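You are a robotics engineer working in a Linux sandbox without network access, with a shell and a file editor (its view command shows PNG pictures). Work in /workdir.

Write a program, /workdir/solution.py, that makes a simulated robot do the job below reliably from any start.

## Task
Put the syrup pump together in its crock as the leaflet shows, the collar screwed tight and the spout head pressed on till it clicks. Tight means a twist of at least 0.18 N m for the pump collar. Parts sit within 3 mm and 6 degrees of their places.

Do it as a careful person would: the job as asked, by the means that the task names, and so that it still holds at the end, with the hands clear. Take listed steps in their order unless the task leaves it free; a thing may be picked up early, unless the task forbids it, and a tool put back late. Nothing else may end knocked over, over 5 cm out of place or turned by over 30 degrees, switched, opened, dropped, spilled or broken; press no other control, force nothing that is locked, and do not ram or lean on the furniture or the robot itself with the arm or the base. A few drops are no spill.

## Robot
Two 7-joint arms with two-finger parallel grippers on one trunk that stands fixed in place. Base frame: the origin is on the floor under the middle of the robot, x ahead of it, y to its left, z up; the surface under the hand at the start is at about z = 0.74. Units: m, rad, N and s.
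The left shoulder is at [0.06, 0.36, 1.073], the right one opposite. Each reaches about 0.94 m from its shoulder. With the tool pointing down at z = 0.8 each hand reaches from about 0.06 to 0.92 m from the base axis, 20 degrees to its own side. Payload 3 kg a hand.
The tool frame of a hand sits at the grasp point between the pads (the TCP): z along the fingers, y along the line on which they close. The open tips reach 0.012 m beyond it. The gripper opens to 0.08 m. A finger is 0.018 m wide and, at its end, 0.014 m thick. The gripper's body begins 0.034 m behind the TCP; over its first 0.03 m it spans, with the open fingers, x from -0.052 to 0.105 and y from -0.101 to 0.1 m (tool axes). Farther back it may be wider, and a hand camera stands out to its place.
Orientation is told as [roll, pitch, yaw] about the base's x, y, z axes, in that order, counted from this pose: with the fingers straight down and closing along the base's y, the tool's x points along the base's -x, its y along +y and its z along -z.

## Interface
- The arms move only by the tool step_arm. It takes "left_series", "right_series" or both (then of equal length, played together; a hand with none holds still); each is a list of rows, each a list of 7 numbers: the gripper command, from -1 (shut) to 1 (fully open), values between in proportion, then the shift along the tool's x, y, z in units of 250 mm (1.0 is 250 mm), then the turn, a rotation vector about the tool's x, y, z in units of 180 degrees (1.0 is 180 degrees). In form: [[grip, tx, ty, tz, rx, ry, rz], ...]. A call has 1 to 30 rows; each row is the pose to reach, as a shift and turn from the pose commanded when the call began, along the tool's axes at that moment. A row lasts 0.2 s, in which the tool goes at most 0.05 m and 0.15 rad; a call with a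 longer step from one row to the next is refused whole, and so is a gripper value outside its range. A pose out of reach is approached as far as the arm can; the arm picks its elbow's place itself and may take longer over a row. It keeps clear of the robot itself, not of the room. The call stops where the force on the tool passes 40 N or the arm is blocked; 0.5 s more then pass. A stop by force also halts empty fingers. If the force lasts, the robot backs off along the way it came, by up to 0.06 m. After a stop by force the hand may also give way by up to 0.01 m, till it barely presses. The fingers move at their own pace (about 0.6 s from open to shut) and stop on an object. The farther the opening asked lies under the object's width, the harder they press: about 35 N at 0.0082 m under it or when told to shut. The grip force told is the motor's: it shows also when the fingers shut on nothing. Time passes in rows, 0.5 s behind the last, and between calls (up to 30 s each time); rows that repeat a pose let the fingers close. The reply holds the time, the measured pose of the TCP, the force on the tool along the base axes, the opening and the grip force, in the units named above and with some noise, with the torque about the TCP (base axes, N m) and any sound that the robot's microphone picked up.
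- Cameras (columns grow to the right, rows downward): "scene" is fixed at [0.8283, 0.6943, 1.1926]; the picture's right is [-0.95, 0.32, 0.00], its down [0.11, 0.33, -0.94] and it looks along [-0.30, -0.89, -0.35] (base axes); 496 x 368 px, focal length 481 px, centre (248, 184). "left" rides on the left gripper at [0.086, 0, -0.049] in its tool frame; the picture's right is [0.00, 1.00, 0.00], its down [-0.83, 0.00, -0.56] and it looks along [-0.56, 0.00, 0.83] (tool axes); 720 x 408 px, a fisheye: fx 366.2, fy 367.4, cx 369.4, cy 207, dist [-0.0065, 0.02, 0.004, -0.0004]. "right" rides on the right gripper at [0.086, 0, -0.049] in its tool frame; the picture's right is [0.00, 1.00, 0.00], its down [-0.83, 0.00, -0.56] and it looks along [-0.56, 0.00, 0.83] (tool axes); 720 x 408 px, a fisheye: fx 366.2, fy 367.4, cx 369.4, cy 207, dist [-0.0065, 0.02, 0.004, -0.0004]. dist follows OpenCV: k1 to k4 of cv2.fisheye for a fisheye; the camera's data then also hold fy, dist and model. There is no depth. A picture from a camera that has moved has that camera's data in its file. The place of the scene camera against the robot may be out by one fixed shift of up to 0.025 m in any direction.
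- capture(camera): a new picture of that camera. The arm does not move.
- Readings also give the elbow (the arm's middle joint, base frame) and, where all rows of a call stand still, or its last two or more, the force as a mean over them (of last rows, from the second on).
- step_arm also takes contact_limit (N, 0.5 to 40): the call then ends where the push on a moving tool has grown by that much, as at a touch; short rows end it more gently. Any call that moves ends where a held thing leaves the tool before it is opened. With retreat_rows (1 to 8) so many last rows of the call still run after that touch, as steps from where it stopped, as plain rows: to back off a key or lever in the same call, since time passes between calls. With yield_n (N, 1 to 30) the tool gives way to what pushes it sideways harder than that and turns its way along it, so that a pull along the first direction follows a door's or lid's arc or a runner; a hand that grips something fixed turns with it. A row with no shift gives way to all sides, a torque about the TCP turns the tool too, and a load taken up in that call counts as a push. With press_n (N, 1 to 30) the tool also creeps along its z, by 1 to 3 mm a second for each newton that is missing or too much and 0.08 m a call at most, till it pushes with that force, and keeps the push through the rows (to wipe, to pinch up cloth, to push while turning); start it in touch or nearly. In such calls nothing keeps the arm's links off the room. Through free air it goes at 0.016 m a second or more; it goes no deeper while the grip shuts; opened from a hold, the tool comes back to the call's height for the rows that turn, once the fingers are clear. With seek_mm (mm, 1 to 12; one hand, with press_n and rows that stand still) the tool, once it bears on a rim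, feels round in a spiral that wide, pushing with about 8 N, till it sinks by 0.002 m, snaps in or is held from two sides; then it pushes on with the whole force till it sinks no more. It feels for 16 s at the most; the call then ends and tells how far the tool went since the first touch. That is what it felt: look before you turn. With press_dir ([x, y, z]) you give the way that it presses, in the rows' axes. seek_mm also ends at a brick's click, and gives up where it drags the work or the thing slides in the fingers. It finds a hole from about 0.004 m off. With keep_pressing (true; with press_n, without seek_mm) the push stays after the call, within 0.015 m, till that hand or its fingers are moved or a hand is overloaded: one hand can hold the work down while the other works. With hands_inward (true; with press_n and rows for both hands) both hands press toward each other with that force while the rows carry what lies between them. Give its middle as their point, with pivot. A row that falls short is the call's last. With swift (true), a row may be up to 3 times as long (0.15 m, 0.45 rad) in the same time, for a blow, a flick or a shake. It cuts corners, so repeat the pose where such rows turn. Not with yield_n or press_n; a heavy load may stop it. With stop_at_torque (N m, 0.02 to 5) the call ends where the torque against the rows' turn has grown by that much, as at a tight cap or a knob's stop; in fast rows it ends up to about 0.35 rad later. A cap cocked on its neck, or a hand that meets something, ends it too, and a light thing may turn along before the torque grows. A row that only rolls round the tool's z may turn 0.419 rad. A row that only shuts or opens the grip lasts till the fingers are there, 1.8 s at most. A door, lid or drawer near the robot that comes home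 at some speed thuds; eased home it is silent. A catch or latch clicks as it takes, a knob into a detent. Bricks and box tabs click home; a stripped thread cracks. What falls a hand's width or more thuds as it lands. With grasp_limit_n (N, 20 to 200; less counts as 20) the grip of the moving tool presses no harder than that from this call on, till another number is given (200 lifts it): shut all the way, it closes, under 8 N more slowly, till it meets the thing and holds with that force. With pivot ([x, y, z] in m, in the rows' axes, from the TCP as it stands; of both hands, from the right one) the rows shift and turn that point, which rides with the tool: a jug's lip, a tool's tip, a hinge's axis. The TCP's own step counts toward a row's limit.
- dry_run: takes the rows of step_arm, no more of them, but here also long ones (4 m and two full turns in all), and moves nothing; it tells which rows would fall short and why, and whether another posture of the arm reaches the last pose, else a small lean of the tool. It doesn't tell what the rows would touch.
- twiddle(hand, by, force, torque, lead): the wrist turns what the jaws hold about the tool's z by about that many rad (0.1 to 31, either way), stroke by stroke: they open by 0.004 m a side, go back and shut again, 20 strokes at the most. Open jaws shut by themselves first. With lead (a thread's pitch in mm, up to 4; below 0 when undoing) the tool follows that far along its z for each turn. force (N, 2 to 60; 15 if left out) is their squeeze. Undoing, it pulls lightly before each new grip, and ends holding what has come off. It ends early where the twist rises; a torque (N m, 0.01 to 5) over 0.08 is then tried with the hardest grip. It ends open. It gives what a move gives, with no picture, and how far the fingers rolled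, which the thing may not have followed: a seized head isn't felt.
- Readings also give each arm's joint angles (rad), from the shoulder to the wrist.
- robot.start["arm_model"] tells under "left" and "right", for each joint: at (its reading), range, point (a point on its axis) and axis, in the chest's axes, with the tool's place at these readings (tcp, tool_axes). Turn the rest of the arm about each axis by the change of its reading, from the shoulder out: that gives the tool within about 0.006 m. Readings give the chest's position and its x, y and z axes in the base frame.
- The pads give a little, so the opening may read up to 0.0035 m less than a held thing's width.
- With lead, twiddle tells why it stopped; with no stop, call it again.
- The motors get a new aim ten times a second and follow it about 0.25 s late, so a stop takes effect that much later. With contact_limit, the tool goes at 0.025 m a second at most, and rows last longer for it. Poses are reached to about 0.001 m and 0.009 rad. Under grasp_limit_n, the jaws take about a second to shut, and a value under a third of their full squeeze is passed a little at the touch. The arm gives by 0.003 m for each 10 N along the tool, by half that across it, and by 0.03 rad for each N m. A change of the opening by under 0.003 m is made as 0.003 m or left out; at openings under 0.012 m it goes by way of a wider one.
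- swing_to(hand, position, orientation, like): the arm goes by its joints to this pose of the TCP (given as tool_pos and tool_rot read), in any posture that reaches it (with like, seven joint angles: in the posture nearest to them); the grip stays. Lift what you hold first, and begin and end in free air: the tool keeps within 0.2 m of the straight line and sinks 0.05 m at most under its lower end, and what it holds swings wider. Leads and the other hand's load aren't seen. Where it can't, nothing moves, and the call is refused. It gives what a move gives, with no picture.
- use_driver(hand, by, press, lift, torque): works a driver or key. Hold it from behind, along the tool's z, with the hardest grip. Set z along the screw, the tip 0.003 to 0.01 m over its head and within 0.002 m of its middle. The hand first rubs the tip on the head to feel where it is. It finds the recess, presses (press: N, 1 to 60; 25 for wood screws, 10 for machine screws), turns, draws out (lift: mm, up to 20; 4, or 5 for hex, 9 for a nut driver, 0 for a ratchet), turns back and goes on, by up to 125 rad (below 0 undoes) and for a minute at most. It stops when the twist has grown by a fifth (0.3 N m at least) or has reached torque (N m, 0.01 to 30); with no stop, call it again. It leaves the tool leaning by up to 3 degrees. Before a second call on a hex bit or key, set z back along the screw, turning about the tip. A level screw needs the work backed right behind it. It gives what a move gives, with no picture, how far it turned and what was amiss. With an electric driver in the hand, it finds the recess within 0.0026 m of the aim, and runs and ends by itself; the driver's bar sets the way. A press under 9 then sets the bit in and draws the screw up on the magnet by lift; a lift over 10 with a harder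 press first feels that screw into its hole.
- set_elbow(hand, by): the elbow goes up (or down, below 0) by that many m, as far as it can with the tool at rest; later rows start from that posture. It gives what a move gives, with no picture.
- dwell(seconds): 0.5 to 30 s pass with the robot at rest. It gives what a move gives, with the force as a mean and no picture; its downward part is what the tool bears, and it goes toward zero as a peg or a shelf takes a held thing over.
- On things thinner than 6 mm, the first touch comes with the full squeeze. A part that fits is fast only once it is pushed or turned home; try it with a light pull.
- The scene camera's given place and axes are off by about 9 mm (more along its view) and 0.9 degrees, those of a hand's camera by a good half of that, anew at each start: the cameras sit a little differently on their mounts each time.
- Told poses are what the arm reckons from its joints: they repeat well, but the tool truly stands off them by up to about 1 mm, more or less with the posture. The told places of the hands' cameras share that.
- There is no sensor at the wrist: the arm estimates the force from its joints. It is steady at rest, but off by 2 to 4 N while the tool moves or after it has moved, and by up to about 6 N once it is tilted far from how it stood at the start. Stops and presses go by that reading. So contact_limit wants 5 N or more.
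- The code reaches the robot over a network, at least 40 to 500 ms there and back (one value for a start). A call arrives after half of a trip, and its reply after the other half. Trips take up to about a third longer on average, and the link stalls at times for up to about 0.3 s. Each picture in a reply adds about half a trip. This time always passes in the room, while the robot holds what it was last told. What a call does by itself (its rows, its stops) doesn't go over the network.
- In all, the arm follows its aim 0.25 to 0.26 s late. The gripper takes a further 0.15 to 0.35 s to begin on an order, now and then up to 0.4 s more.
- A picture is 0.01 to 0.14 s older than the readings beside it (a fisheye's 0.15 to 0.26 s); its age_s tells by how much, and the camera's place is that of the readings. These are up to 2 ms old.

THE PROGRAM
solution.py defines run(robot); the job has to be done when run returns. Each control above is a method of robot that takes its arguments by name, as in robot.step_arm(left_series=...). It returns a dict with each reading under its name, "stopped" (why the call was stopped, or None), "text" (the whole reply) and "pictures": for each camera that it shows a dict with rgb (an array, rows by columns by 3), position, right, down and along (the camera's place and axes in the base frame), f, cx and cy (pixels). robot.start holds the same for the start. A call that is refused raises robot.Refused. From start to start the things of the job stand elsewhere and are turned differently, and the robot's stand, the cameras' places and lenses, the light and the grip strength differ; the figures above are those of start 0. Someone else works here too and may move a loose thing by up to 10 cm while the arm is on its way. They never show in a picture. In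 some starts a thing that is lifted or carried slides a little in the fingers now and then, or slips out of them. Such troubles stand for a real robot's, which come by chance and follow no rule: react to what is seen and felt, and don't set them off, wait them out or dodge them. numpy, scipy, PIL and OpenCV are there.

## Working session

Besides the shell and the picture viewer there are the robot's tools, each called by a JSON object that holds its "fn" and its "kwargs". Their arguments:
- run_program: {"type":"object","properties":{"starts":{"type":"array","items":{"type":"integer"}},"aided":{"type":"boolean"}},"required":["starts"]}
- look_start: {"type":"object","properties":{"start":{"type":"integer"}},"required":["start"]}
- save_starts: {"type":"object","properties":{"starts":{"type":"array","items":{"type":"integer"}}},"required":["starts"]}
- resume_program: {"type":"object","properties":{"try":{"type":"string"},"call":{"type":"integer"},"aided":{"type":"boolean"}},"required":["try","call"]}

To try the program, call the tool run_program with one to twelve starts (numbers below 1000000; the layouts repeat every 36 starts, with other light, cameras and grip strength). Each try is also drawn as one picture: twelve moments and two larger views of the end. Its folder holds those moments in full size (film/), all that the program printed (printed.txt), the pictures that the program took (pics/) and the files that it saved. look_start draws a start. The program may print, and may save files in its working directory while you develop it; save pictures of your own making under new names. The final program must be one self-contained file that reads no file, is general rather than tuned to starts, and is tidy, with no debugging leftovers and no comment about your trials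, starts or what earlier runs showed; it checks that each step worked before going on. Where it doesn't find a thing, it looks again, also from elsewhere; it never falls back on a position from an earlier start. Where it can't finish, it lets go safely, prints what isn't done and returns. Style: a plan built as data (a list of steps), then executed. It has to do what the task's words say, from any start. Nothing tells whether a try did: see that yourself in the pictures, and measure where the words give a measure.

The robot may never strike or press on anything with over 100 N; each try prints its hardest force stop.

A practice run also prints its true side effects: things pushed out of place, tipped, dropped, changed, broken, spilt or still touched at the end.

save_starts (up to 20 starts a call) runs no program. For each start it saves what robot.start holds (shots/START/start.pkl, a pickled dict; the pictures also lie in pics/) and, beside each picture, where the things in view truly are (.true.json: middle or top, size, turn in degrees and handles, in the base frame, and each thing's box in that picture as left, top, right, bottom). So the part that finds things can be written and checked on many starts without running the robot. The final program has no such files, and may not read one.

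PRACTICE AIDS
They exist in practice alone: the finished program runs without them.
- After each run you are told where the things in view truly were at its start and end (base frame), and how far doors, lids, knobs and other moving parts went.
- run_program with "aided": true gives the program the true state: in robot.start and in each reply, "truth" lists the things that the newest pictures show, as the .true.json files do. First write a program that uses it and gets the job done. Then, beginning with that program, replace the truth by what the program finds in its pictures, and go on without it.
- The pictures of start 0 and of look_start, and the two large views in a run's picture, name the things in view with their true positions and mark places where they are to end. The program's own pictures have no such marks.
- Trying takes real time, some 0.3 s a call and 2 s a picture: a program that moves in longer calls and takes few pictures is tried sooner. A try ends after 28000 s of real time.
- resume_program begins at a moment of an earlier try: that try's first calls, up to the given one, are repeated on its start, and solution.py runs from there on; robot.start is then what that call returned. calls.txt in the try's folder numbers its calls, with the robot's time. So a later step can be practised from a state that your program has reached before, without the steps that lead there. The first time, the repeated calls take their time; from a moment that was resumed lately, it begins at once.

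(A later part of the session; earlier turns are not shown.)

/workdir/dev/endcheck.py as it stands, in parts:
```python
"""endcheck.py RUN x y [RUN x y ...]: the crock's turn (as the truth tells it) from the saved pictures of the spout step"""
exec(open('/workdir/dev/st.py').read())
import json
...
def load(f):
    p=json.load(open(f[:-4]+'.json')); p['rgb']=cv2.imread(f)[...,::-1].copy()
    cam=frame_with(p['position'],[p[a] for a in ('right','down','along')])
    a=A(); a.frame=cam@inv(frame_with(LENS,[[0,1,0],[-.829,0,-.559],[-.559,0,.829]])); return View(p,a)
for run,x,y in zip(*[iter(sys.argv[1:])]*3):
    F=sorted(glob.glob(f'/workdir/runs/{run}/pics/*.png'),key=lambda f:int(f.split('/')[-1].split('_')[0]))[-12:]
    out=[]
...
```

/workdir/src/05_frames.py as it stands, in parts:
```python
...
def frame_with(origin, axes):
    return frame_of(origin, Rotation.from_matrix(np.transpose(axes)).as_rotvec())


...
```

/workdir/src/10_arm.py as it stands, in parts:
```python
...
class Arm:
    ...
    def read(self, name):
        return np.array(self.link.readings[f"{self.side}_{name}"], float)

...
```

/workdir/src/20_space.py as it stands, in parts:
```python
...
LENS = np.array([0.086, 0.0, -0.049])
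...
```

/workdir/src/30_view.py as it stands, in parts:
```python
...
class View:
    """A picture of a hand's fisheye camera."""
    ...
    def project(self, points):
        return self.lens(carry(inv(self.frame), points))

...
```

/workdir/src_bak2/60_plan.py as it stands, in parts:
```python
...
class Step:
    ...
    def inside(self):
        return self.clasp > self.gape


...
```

```bash
cd /workdir; python3 - <<'P'
import cv2,numpy as np,glob
F=sorted(glob.glob('runs/094_start4059/film/*.png'))
I=[cv2.imread(f) for f in (F[0],F[-1])]
print(I[0].shape)
h,w=I[0].shape[:2]
out=[]
for im in I:
    c=im[int(.42*h):int(.70*h),int(.50*w):int(.68*w)]
    b,g,r=[c[...,i].astype(int) for i in range(3)]
    m=(r>1.35*g)&(r<130)&(r>30)
    m[:int(.45*len(c))]=0
    n,l,s,ce=cv2.connectedComponentsWithStats(m.astype(np.uint8)); k=1+np.argmax(s[1:,4]); print('label box',s[k],ce[k].round(2))
    y=(r>150)&(r-b>30); row=y[int(ce[k][1])-14]; print('crock cols',np.flatnonzero(row)[[0,-1]])
P
python3 - <<'P'
import json
for n in ['634_left','647_left','754_right','802_right','814_right','826_left']:
    p=json.load(open(f'/workdir/runs/094_start4065/pics/{n}.json')); print(n,[round(x,3) for x in p['position']],[round(x,2) for x in p['along']])
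P
awk '$1>=780 && $1<=800' runs/094_start4065/calls.txt >/dev/null; grep -c capture runs/094_start4065/calls.txt; awk '$3=="s" && $4=="capture"{n++; print n+2, $1, $2}' runs/094_start4065/calls.txt | awk '$2>590 && $2<800' | tr '\n' ';'
```

```text
(400, 640, 3)
label box [ 16  51  30  32 529] [31.54 67.95]
634_left [0.36, 0.035, 0.818] [-0.14, -0.54, -0.83]
647_left [0.508, 0.2, 1.183] [0.1, -0.0, -1.0]
754_right [0.478, -0.069, 0.898] [0.15, -0.26, -0.95]
802_right [0.43, -0.077, 0.898] [-0.0, -0.27, -0.96]
814_right [0.429, -0.077, 0.864] [-0.0, -0.27, -0.96]
826_left [0.507, 0.2, 1.183] [0.1, -0.0, -1.0]
263
96 594 1024.6;97 598 1029.3;98 602 1033.3;99 606 1037.1;100 610 1041.0;101 614 1044.8;102 618 1049.0;103 623 1056.1;104 627 1060.4;105 631 1064.3;106 635 1068.4;107 639 1072.4;108 643 1076.7;109 648 1095.2;110 653 1104.8;111 658 1125.2;112 663 1136.3;113 668 1147.4;114 673 1158.4;115 678 1171.3;116 683 1179.8;117 689 1207.0;118 694 1216.0;119 714 1255.3;120 719 1266.3;121 724 1277.1;122 729 1287.9;123 735 1312.6;124 741 1322.4;125 752 1335.6;126 764 1356.4;127 768 1362.3;128 772 1366.9;129 776 1370.9;130 780 1374.8;131 784 1379.6;132 788 1384.0;133 792 1388.1;134 797 1395.1;Traceback (most recent call last):
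  File "<stdin>", line 13, in <module>
IndexError: index 0 is out of bounds for axis 0 with size 0
```

```bash
cd /workdir; cat > dev/inside.py <<'P'
"""inside.py RUN x y ...: crops of the pictures that look down the crock's neck"""
exec(open('/workdir/dev/st.py').read())
import json
class A:
    opening=0.08; mount=np.eye(4)
def load(f):
    p=json.load(open(f[:-4]+'.json')); p['rgb']=cv2.imread(f)[...,::-1].copy()
    cam=frame_with(p['position'],[p[a] for a in ('right','down','along')])
    a=A(); a.frame=cam@inv(frame_with(LENS,[[0,1,0],[-.829,0,-.559],[-.559,0,.829]])); return View(p,a),p
rows=[]
for run,x,y in zip(*[iter(sys.argv[1:])]*3):
    x,y=float(x),float(y); crops=[]
    for f in sorted(glob.glob(f'/workdir/runs/{run}/pics/*.png'),key=lambda f:int(f.split('/')[-1].split('_')[0])):
        p=json.load(open(f[:-4]+'.json'))
        if 'scene' in f or abs(p['position'][2]-1.05)>0.012 or np.hypot(p['position'][0]-x,p['position'][1]-y)>0.015: continue
        v,p=load(f); u,w=np.ravel(v.project(np.array([p['position'][0],p['position'][1],0.87])))[:2].astype(int)
        c=cv2.resize(cv2.getRectSubPix(cv2.imread(f),(110,110),(float(u),float(w))),(200,200),interpolation=cv2.INTER_CUBIC)
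        crops.append(cv2.putText(c,run[-4:]+' '+f.split('/')[-1].split('_')[0],(3,14),0,.5,(0,255,255),1))
    print(run,len(crops))
    crops=([crops[0],crops[-1]] if crops else [np.zeros((200,200,3),np.uint8)]*2)
    rows.append(np.hstack(crops))
while len(rows)%3: rows.append(np.zeros_like(rows[0]))
cv2.imwrite('/tmp/inside.png',np.vstack([np.hstack(rows[i:i+3]) for i in range(0,len(rows),3)]))
P
python3 dev/inside.py 093_start4036 .523 -.022 093_start4038 .601 -.035 093_start4043 .651 -.099 093_start4045 .637 -.070 093_start4049 .601 -.048 093_start4050 .602 -.105 094_start4055 .601 -.106 094_start4056 .637 -.071 094_start4059 .637 .001 094_start4062 .673 .035 094_start4063 .574 -.129
python3 - <<'P'
import cv2,numpy as np,glob
F=sorted(glob.glob('/workdir/runs/094_start4059/film/*.png'))
out=[]
for f in (F[0],F[-1]):
    im=cv2.imread(f); h,w=im.shape[:2]
    c=im[int(.42*h):int(.70*h),int(.50*w):int(.68*w)]
    b,g,r=[c[...,i].astype(int) for i in range(3)]
    m=(r>1.35*g)&(r<130)&(r>30); m[:int(.45*len(c))]=0
    n,l,s,ce=cv2.connectedComponentsWithStats(m.astype(np.uint8)); k=1+np.argmax(s[1:,4]); print(f[-12:],'label box',s[k],ce[k].round(2))
P
awk '$2>185 && $2<235' runs/094_start4065/calls.txt | tr '\n' ';'
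```

```text
093_start4036 2
093_start4038 2
093_start4043 2
093_start4045 2
093_start4049 2
093_start4050 2
094_start4055 2
094_start4056 2
094_start4059 2
094_start4062 2
094_start4063 3
lm/00_0s.png label box [ 16  51  30  32 529] [31.54 67.95]
11_1382s.png label box [ 16  51  29  32 535] [31.1  67.79]
116 188.0 s swing_to;117 189.6 s step_arm;118 195.2 s step_arm;119 196.2 s dwell;120 196.3 s capture;121 202.7 s step_arm;122 203.5 s step_arm;123 204.3 s step_arm;124 205.1 s step_arm;125 206.1 s dwell;126 206.2 s capture;127 207.2 s step_arm;128 207.9 s step_arm;129 208.7 s step_arm;130 212.1 s step_arm;131 212.9 s step_arm;132 213.6 s step_arm;133 214.4 s step_arm;134 217.0 s step_arm;135 217.8 s step_arm;136 219.0 s step_arm;137 220.4 s step_arm;138 222.0 s step_arm;139 224.1 s step_arm;140 227.1 s swing_to;141 229.6 s swing_to;142 230.6 s dwell;143 230.7 s capture;144 233.2 s swing_to;
```

View /tmp/inside.png

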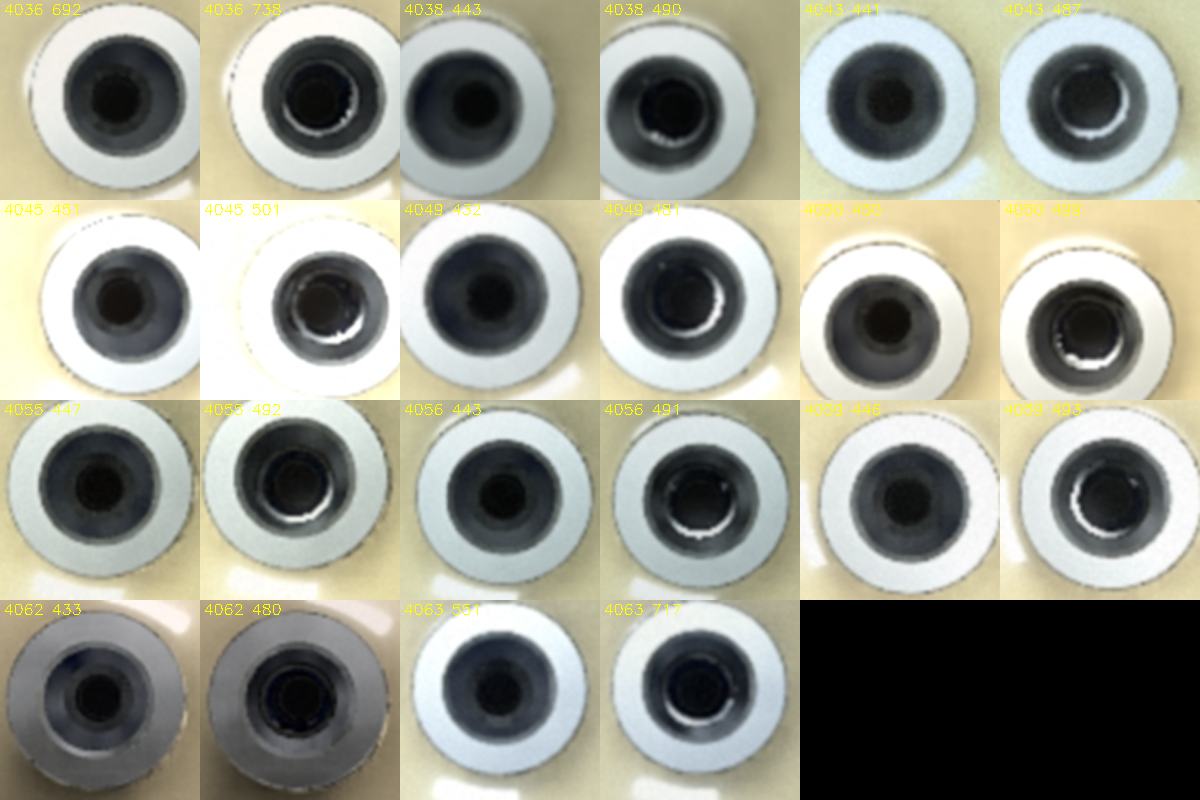

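```bash
cd /workdir; sed -n 144,290p src/70_scene.py; grep -n -i "ball" src/5*.py; cat dev/truth_end.py
```

```text
    def look_into_crock(self):
        arm = self.nearest_arm(self.crock.foot)
        tipped = [hand_frame(np.zeros(3), arm.facing(self.crock.foot) + turn, 0.35) for turn in (0, 1, -1, 2, -2)]
        frames = np.array([frame_of(self.crock.foot + 0.31 * UP - carry(frame, LENS)) @ frame for frame in tipped])
        return self.look_from(arm, frames[np.minimum(arm.chain.solve(frames)[1], 0.36).argmax()])

    def sweep(self, arm, places=SWEEP):
        x, y, _ = self.crock.foot
        return [self.look_from(arm, hand_frame((max(x + ahead, 0.3), y + aside * arm.outward, TRAVEL_Z - 0.02), pitch=pitch))
                for ahead, aside, pitch in places]

    def find_crock(self):
        views = []
        for x, y, pitch in FIRST_LOOKS:
            views.append(self.look_from(self.arms[y < 0], hand_frame((x, y, TRAVEL_Z), pitch=pitch)))
            for rating, body in search(views, CROCK, Patch((0.6, 0), 0.55, 0.004))[:1] if len(views) > 1 else []:
                note("first look", rating, body.foot)
                if rating > 0.3:
                    self.crock = self.crock.at(frame_of(body.foot - self.crock.foot) @ self.crock.frame)
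                    return
        raise Lost("the crock is not to be seen")

    def track_crock(self, views, within, others=()):
        crock = settle(views, CROCK, self.crock, within, others)
        match = outline_match(views, crock, others)
        note("crock", match, (crock.foot - self.crock.foot) * 1e3, truth=(CROCK, crock))
        if match < 0.3:
            raise Trouble("the crock is not where it was")
        self.crock = crock

    def read_label(self):
        """Looks at the crock from its label's side, and measures where the label faces."""
        front = self.crock.frame[:3, 0]
        spot = self.crock.foot + 0.13 * front + 0.32 * UP
        arm = min(self.arms, key=lambda arm: (not arm.clear_of_other(spot), abs(wrap(bearing(-front) - arm.facing(spot)))))
        views = [self.look_from(arm, hand_frame(spot, bearing(-front)))]
        self.track_crock(views, 0.008)
        angle, clear = label_bearing(views, self.crock)
        self.crock = self.crock.at(frame_of(self.crock.foot, angle * UP))
        note("label", np.degrees(angle), clear, truth=(CROCK, self.crock))
        if clear < 0.3:
            raise Trouble("the crock's label is not to be seen")

    def calibrate(self, arm):
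        """Works out how the arm's camera sits, from views of the crock all round; returns the views."""
        views, (x, y, _) = self.sweep(arm), self.crock.foot
        for z, turn in ((1.07, -1.9), (1.07, 0), (1.07, 1.9), (0.93, 1.9), (0.93, 0), (0.93, -1.9)):
            views.append(self.look_from(arm, hand_frame((x, y, z), arm.facing(self.crock.foot) + turn)))

        def arrange(numbers):
            arm.mount = frame_of(numbers[2:5], numbers[5:])
            return self.crock.moved((*numbers[:2], 0))

        crock, share = fit_edges(views, arrange, np.repeat([0.0033, 0.0013, 0.0027], (2, 3, 3)), (24, 16, 10, 6, 4, 2, 2))
        note("calibrated", arm.side, share, crock.foot)
        if share < 0.45:
            raise Trouble(f"the {arm.side} camera's views of the crock don't agree")
        self.crock = crock
        return views

    def survey(self, kinds, views):
        """Finds the crock, those of these kinds that stand upright, and whatever else is on the table."""
        self.track_crock(best_views(views, self.crock, ()), 0.012)
        self.crock = self.crock.at(frame_of(self.crock.foot, label_bearing(views, self.crock)[0] * UP))
        self.loose = {}
        for kind in kinds:
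            for rating, body in search(views, kind, Patch(self.crock.foot, 0.46, 0.002), (self.crock,))[:1]:
                note("found", kind.name, rating, body.foot, truth=(kind, body))
                if rating > 0.3:
                    self.loose[kind] = body
        bodies = self.others(None)
        self.on_table = np.vstack([self.on_table, *(body.surface() for body in bodies)])
        points = standing_points([view.without(bodies) for view in views], Patch(self.crock.foot, 0.48, 0.0025))
        for stand, guess in [*stands_among(points, self.crock.foot, self.loose.get(SEAL)).items(), *self.stands.items()]:
            match, body = fit_stand(views, guess, bodies)
            note("stand", stand.name, match, body.foot, np.degrees(bearing(body.frame[:3, 0])))
            if match > 0.48:
                self.stands[stand] = body
        self.clutter = np.vstack([self.clutter[self.clutter[:, 2] > TABLE_Z + 0.12], clutter_among(points, self.solid_points())])

    def examine(self, kind, guess):
        """Looks for a part from close by, however it may lie, and notes it if it is near this guess."""
        self.loose.pop(kind, None)
        (x, y, z), others = guess.middle, self.others(kind)
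        views = self.look_round(np.array([x, y, max(TABLE_Z + 0.15, z + 0.1)]), (2.2, 0.75, -0.75, -2.2))
        bodies = [body for _, body in search(views, kind, Patch((x, y), 0.08, 0.002), others, or_fallen=True)[:4]]
        if kind is SEAL:
            bodies = [fit_seal(views, body, others) for body in bodies[:2]]
        else:
            bodies.append(settle(views, kind, grounded(guess).moved((x, y, 0)), kind.vague, others))
        rating, body = max(((likeness(views, kind, body, others), body) for body in bodies), key=lambda entry: entry[0], default=(0, None))
        note("examined", kind.name, rating, *([body.middle, np.degrees(body.tilt)] if body else []), truth=(kind, None))
        if rating > 0.42:
            self.loose[kind] = body
            self.clutter = self.clutter[cKDTree(body.surface()[:, :2]).query(self.clutter[:, :2])[0] > 0.012]
        return kind in self.loose

    def track_down(self, kind, views):
        """Searches the views for a part that may have fallen, and examines the likeliest places."""
        self.loose.pop(kind, None)
        guesses = []
        for rating, body in search(views, kind, Patch(self.crock.foot, 0.48, 0.002), self.others(kind), or_fallen=True):
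            fresh = all(norm(body.middle - guess.middle) > 0.05 for guess in guesses)
            if rating > 0.12 and fresh and len(guesses) < 4 and norm(body.middle - self.crock.foot) < 0.48:
                guesses.append(body)
                note("candidate", kind.name, rating, body.middle, np.degrees(body.tilt), truth=(kind, None))
        return any(self.examine(kind, guess) for guess in guesses)

    def lies_below(self, arm, kind):
        """Whether a part of this kind stands on the table under the hand."""
        found = search([self.look(arm)], replace(kind, stands=(0.0,)), Patch(arm.frame[:3, 3], 0.07, 0.002), self.others(kind))
        note("below", [round(r, 2) for r, _ in found], truth=(kind, found[0][1] if found else None))
        return any(rating > 0.2 for rating, _ in found)

    def confirm(self, arm, kind):
        """Looks at a waiting part from the hand that is over it, and returns its frame."""
        views, others = [self.look(arm)], self.others(kind)
        body = settle(views, kind, self.loose[kind], 0.005, others)
        match = outline_match(views, body, others)
        note("confirm", kind.name, match, body.foot, truth=(kind, body))
        if match < 0.28:
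            raise Trouble(f"the {kind.name} is not where it was")
        self.loose[kind] = body
        return body.frame

    def on_seat(self, step):
        """Looks the part's seat over, and returns the part as it sits there, or None."""
        kind, part = step.kind, Body(step.kind.solids, self.seat(step))
        if step.finish == "drop in":
            view = self.look_into_crock()
            self.track_crock([view], 0.008)
            barrel = Body(BARREL.solids, self.crock.frame @ self.fitted[BARREL])
            part = part.at(self.seat(step))
            note("inside", kind.name, blue_patches(view, barrel), outline_match([view], part, (barrel,)), truth=(kind, part))
            return part if (blue_patches(view, barrel) > 1.15 if kind is BALL else outline_match([view], part, (barrel,)) > 0.18) else None
        views = self.look_round(part.top + 0.055 * UP, (0.8, -0.8))
        self.track_crock(views, 0.008, (part,))
        part = part.at(raised(self.seat(step), 0.005))
        part = turned_to_colour(views, part) if kind is SPOUT else part
        part = tipped_to_colour(views, part) if kind is SEAL else slide_to_edges(views, part, [UP], 0.008, (self.crock,))
        part = fit_pose(views, kind, part, (self.crock,), free=True)
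        rating = likeness(views, kind, part, (self.crock,))
        if kind is BARREL:  # the bare neck has much the same outline as its flange
            rating *= colour_share(views, colourless, part.top + 0.0185 * circle(40)) > 0.6
        note("on seat", kind.name, rating, (part.top - part.at(self.seat(step)).top) * 1e3, np.degrees(difference(self.seat(step), part.frame)[1]), truth=(kind, part))
        return part if rating > 0.3 else None
src/50_parts.py:63:BALL = Kind("ball", (Sphere(8),), tinted(223, 10, 0.4), (0, 0.007, 0.008))
src/55_find.py:181:    """How unevenly blue the barrel's bore is, in grey levels. The ball lies too deep to be lit, but it tints the wall."""
def run(robot):
    T = {t['name']: t for c in ('left', 'right', 'scene') for t in robot.capture(camera=c)['truth']}
    print(*[f"| {n[-6:]} {t['centre']} {t['tilt']} {t['yaw']} {t['foot_top_z']}".replace(', ', ',') for n, t in T.items() if n in ('neck seal', 'pump barrel', 'pump collar', 'pump plunger', 'syrup crock', 'spout head', 'portion ring')])
```

```bash
cd /workdir; python3 - <<'P'
import cv2,numpy as np,glob
R=sorted(glob.glob('runs/09[34]_start*'))
I=[]
for r in R:
    im=cv2.imread(sorted(glob.glob(r+'/film/*.png'))[-1])
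    I.append(cv2.putText(im[:,50:590].copy(),r[-4:],(5,24),0,.8,(0,255,255),2))
cv2.imwrite('/tmp/ends.png',np.vstack([np.hstack(I[i:i+3]) for i in range(0,12,3)]))
P
cmp solution.py runs/094_start4065/solution.py && cmp solution.py runs/093_start4036/solution.py && echo "solution.py is the file that was tried"; grep -n -E "^(import|from) " solution.py; grep -c "print(" solution.py; grep -n "#" solution.py | grep -v -- "-----" | cut -c1-40,41-200 | sed 's/.*#/#/' | sort -u
```

```text
solution.py is the file that was tried
2:from copy import copy
3:from dataclasses import dataclass, replace
4:from functools import cached_property, lru_cache
5:from itertools import product
7:import cv2
8:import numpy as np
9:from numpy.linalg import inv, norm
10:from scipy import ndimage
11:from scipy.spatial import Delaunay, cKDTree
12:from scipy.spatial.transform import Rotation
5
# "set down", "centre", "push home", "drop in", "screw tight", "click on", "lay aside" or "tip up"
# The hand without its fingers, as boxes in the tool frame: (x0, x1, y0, y1, z0, z1).
# The jaws can't get hold of the seal round its post. It is tipped up there, taken by its wall and laid flat on the table first.
# The stands that the parts dry on. The block's origin is under its high end, the rest's under the seal's post.
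# These parts are taken in another way if they lie on their sides, as they would swing round between the fingers.
# Where the crock or the block leaves the hand no room at a part, it is slid this far aside, once at the most.
# Where the hands look from: x, y and pitch. A sweep counts from the crock, with y toward the arm's own side.
# a shiny tube is streaked all over along its axis
# body
# box on its back
# camera
# for the left hand
# frames of the part that all look alike
# how else it may come to rest: its turn about its axis and its tilt, in degrees
# how far off the first guess at its place may be
# how far over its seat the part is when the hand has lowered it
# how far over the table it may come to lie on other things
# how far over the table it may stand
# how many mishaps it takes to give up; a search in vain counts as four
# how many tries at sliding each are left
# how much sooner than that it may come to a stop
# in N
# in N, the most with which it is lowered
# its ends
# its handle, on either side
# its outside is as grey as shadows are, and only its mouth has the colour
# its rear and its stalk
# its tube shows best when it points to the camera
# of the grips
# of the hand where it takes the part
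# on the scale of crowding
# rates the pixels of a view
# so wide that the seal can't slip over the fingers
# soft shadows suit any height; give them to the table
# the bare neck has much the same outline as its flange
# the fingertips' height over the part's foot
# the grasp on a part that may still be put back
# the height at which the seal waits on its post
# the jaws' opening around the part
# the least and the most that they are open when they hold it
# the level discs or rings where that colour shows: inner radius, outer radius, heights
# the part's foot over its guide's, when it is home
# the part's frame before and after the move
# the part's frame in the tool frame
# the parts that wait, by kind
# the thing on whose axis it goes
# the tool frames in which the present part couldn't be taken
# their frames in the crock's, by kind
# tool frames in the part's frame
# well over the 0.18 N m asked for, as the arm feels a twist only roughly
# where the camera truly sits, from where it is told to
# which is squashed out of shape
# with the parts fitted so far; its x axis points to the label
# wrist
```

View /tmp/ends.png

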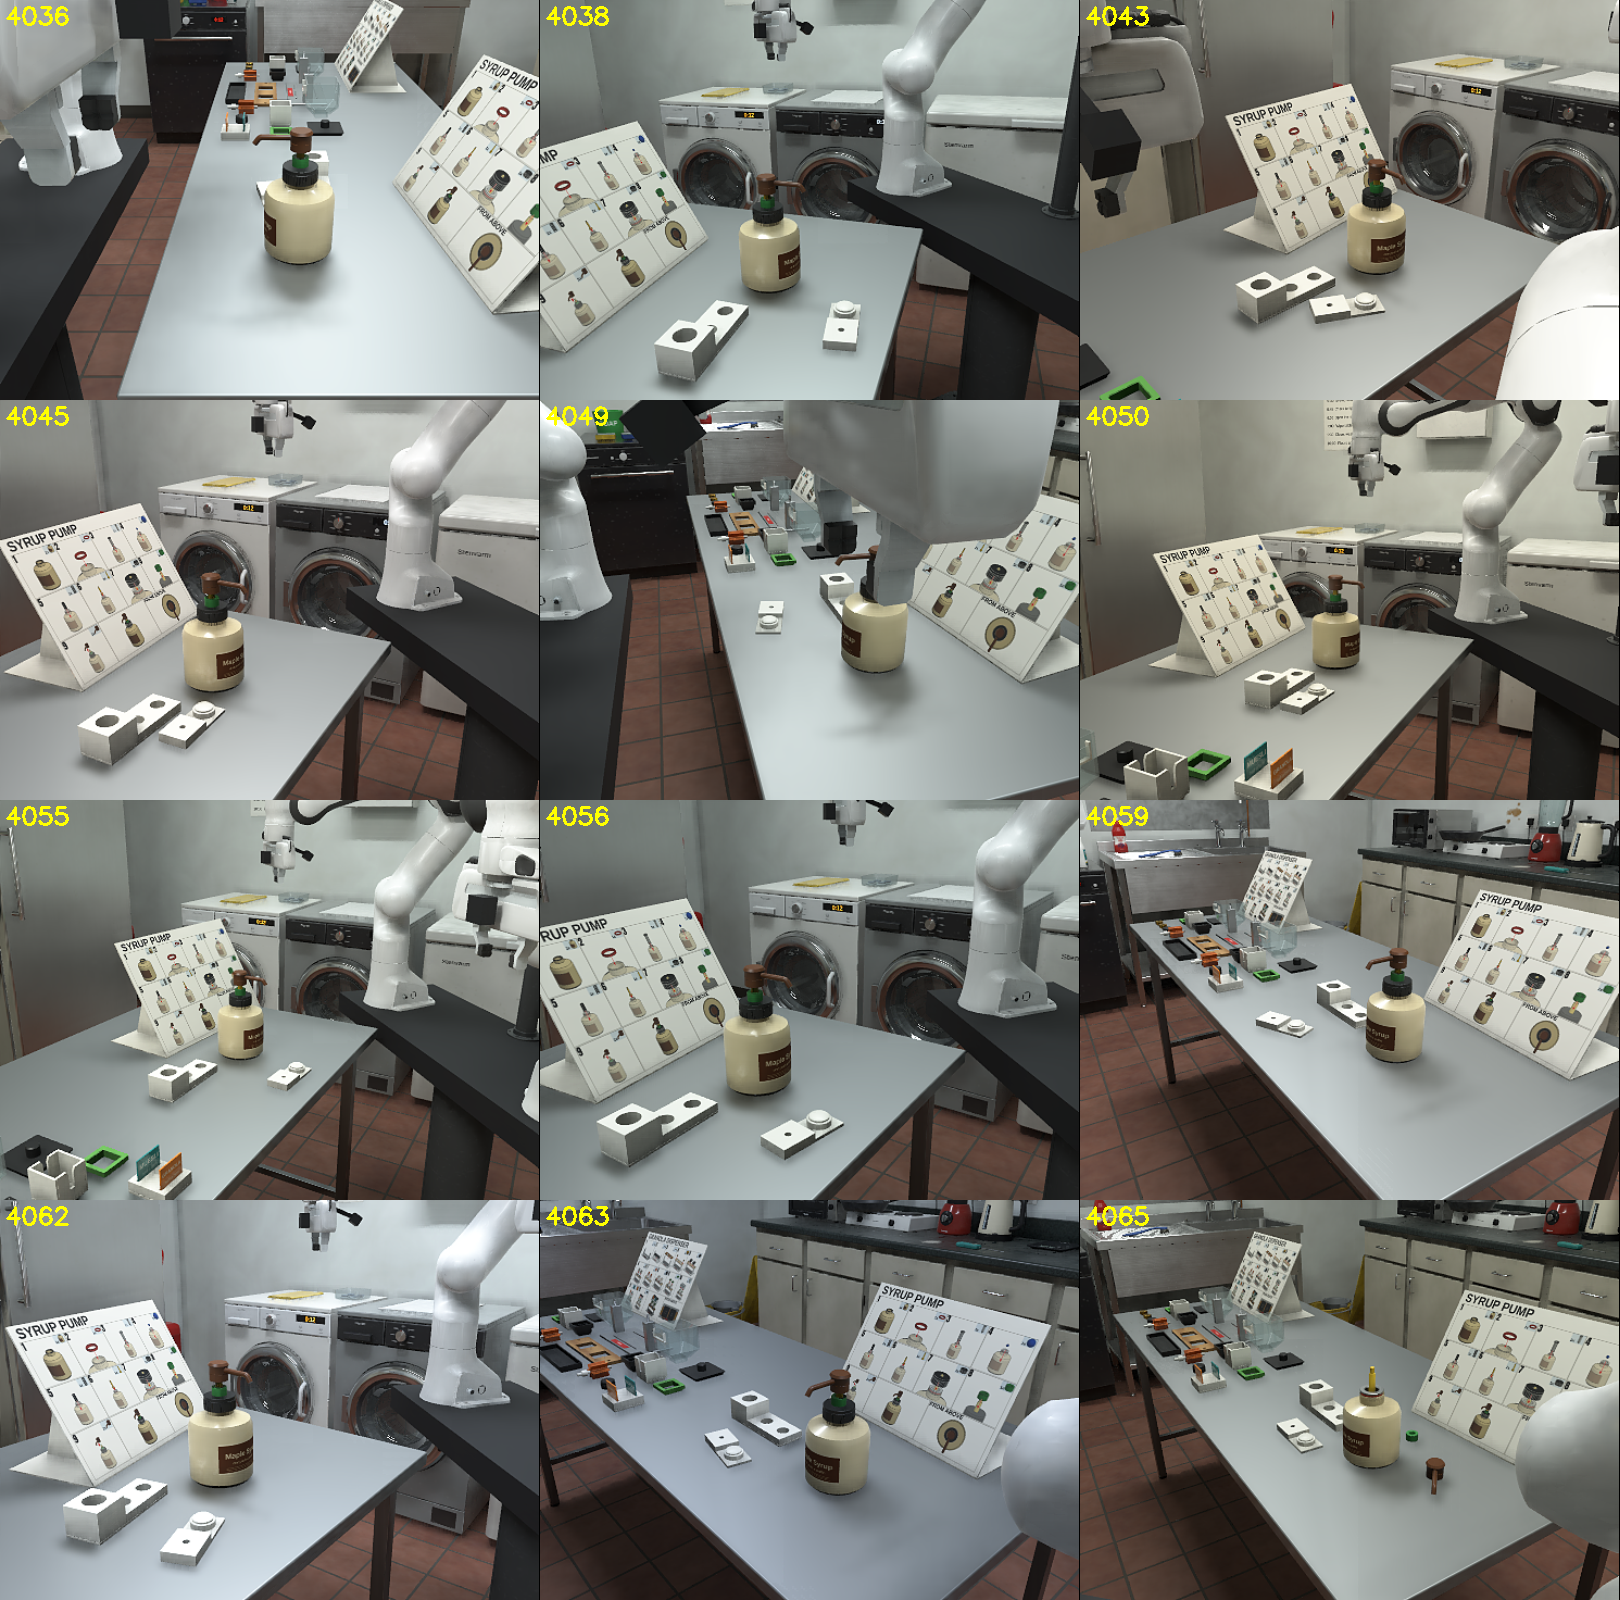

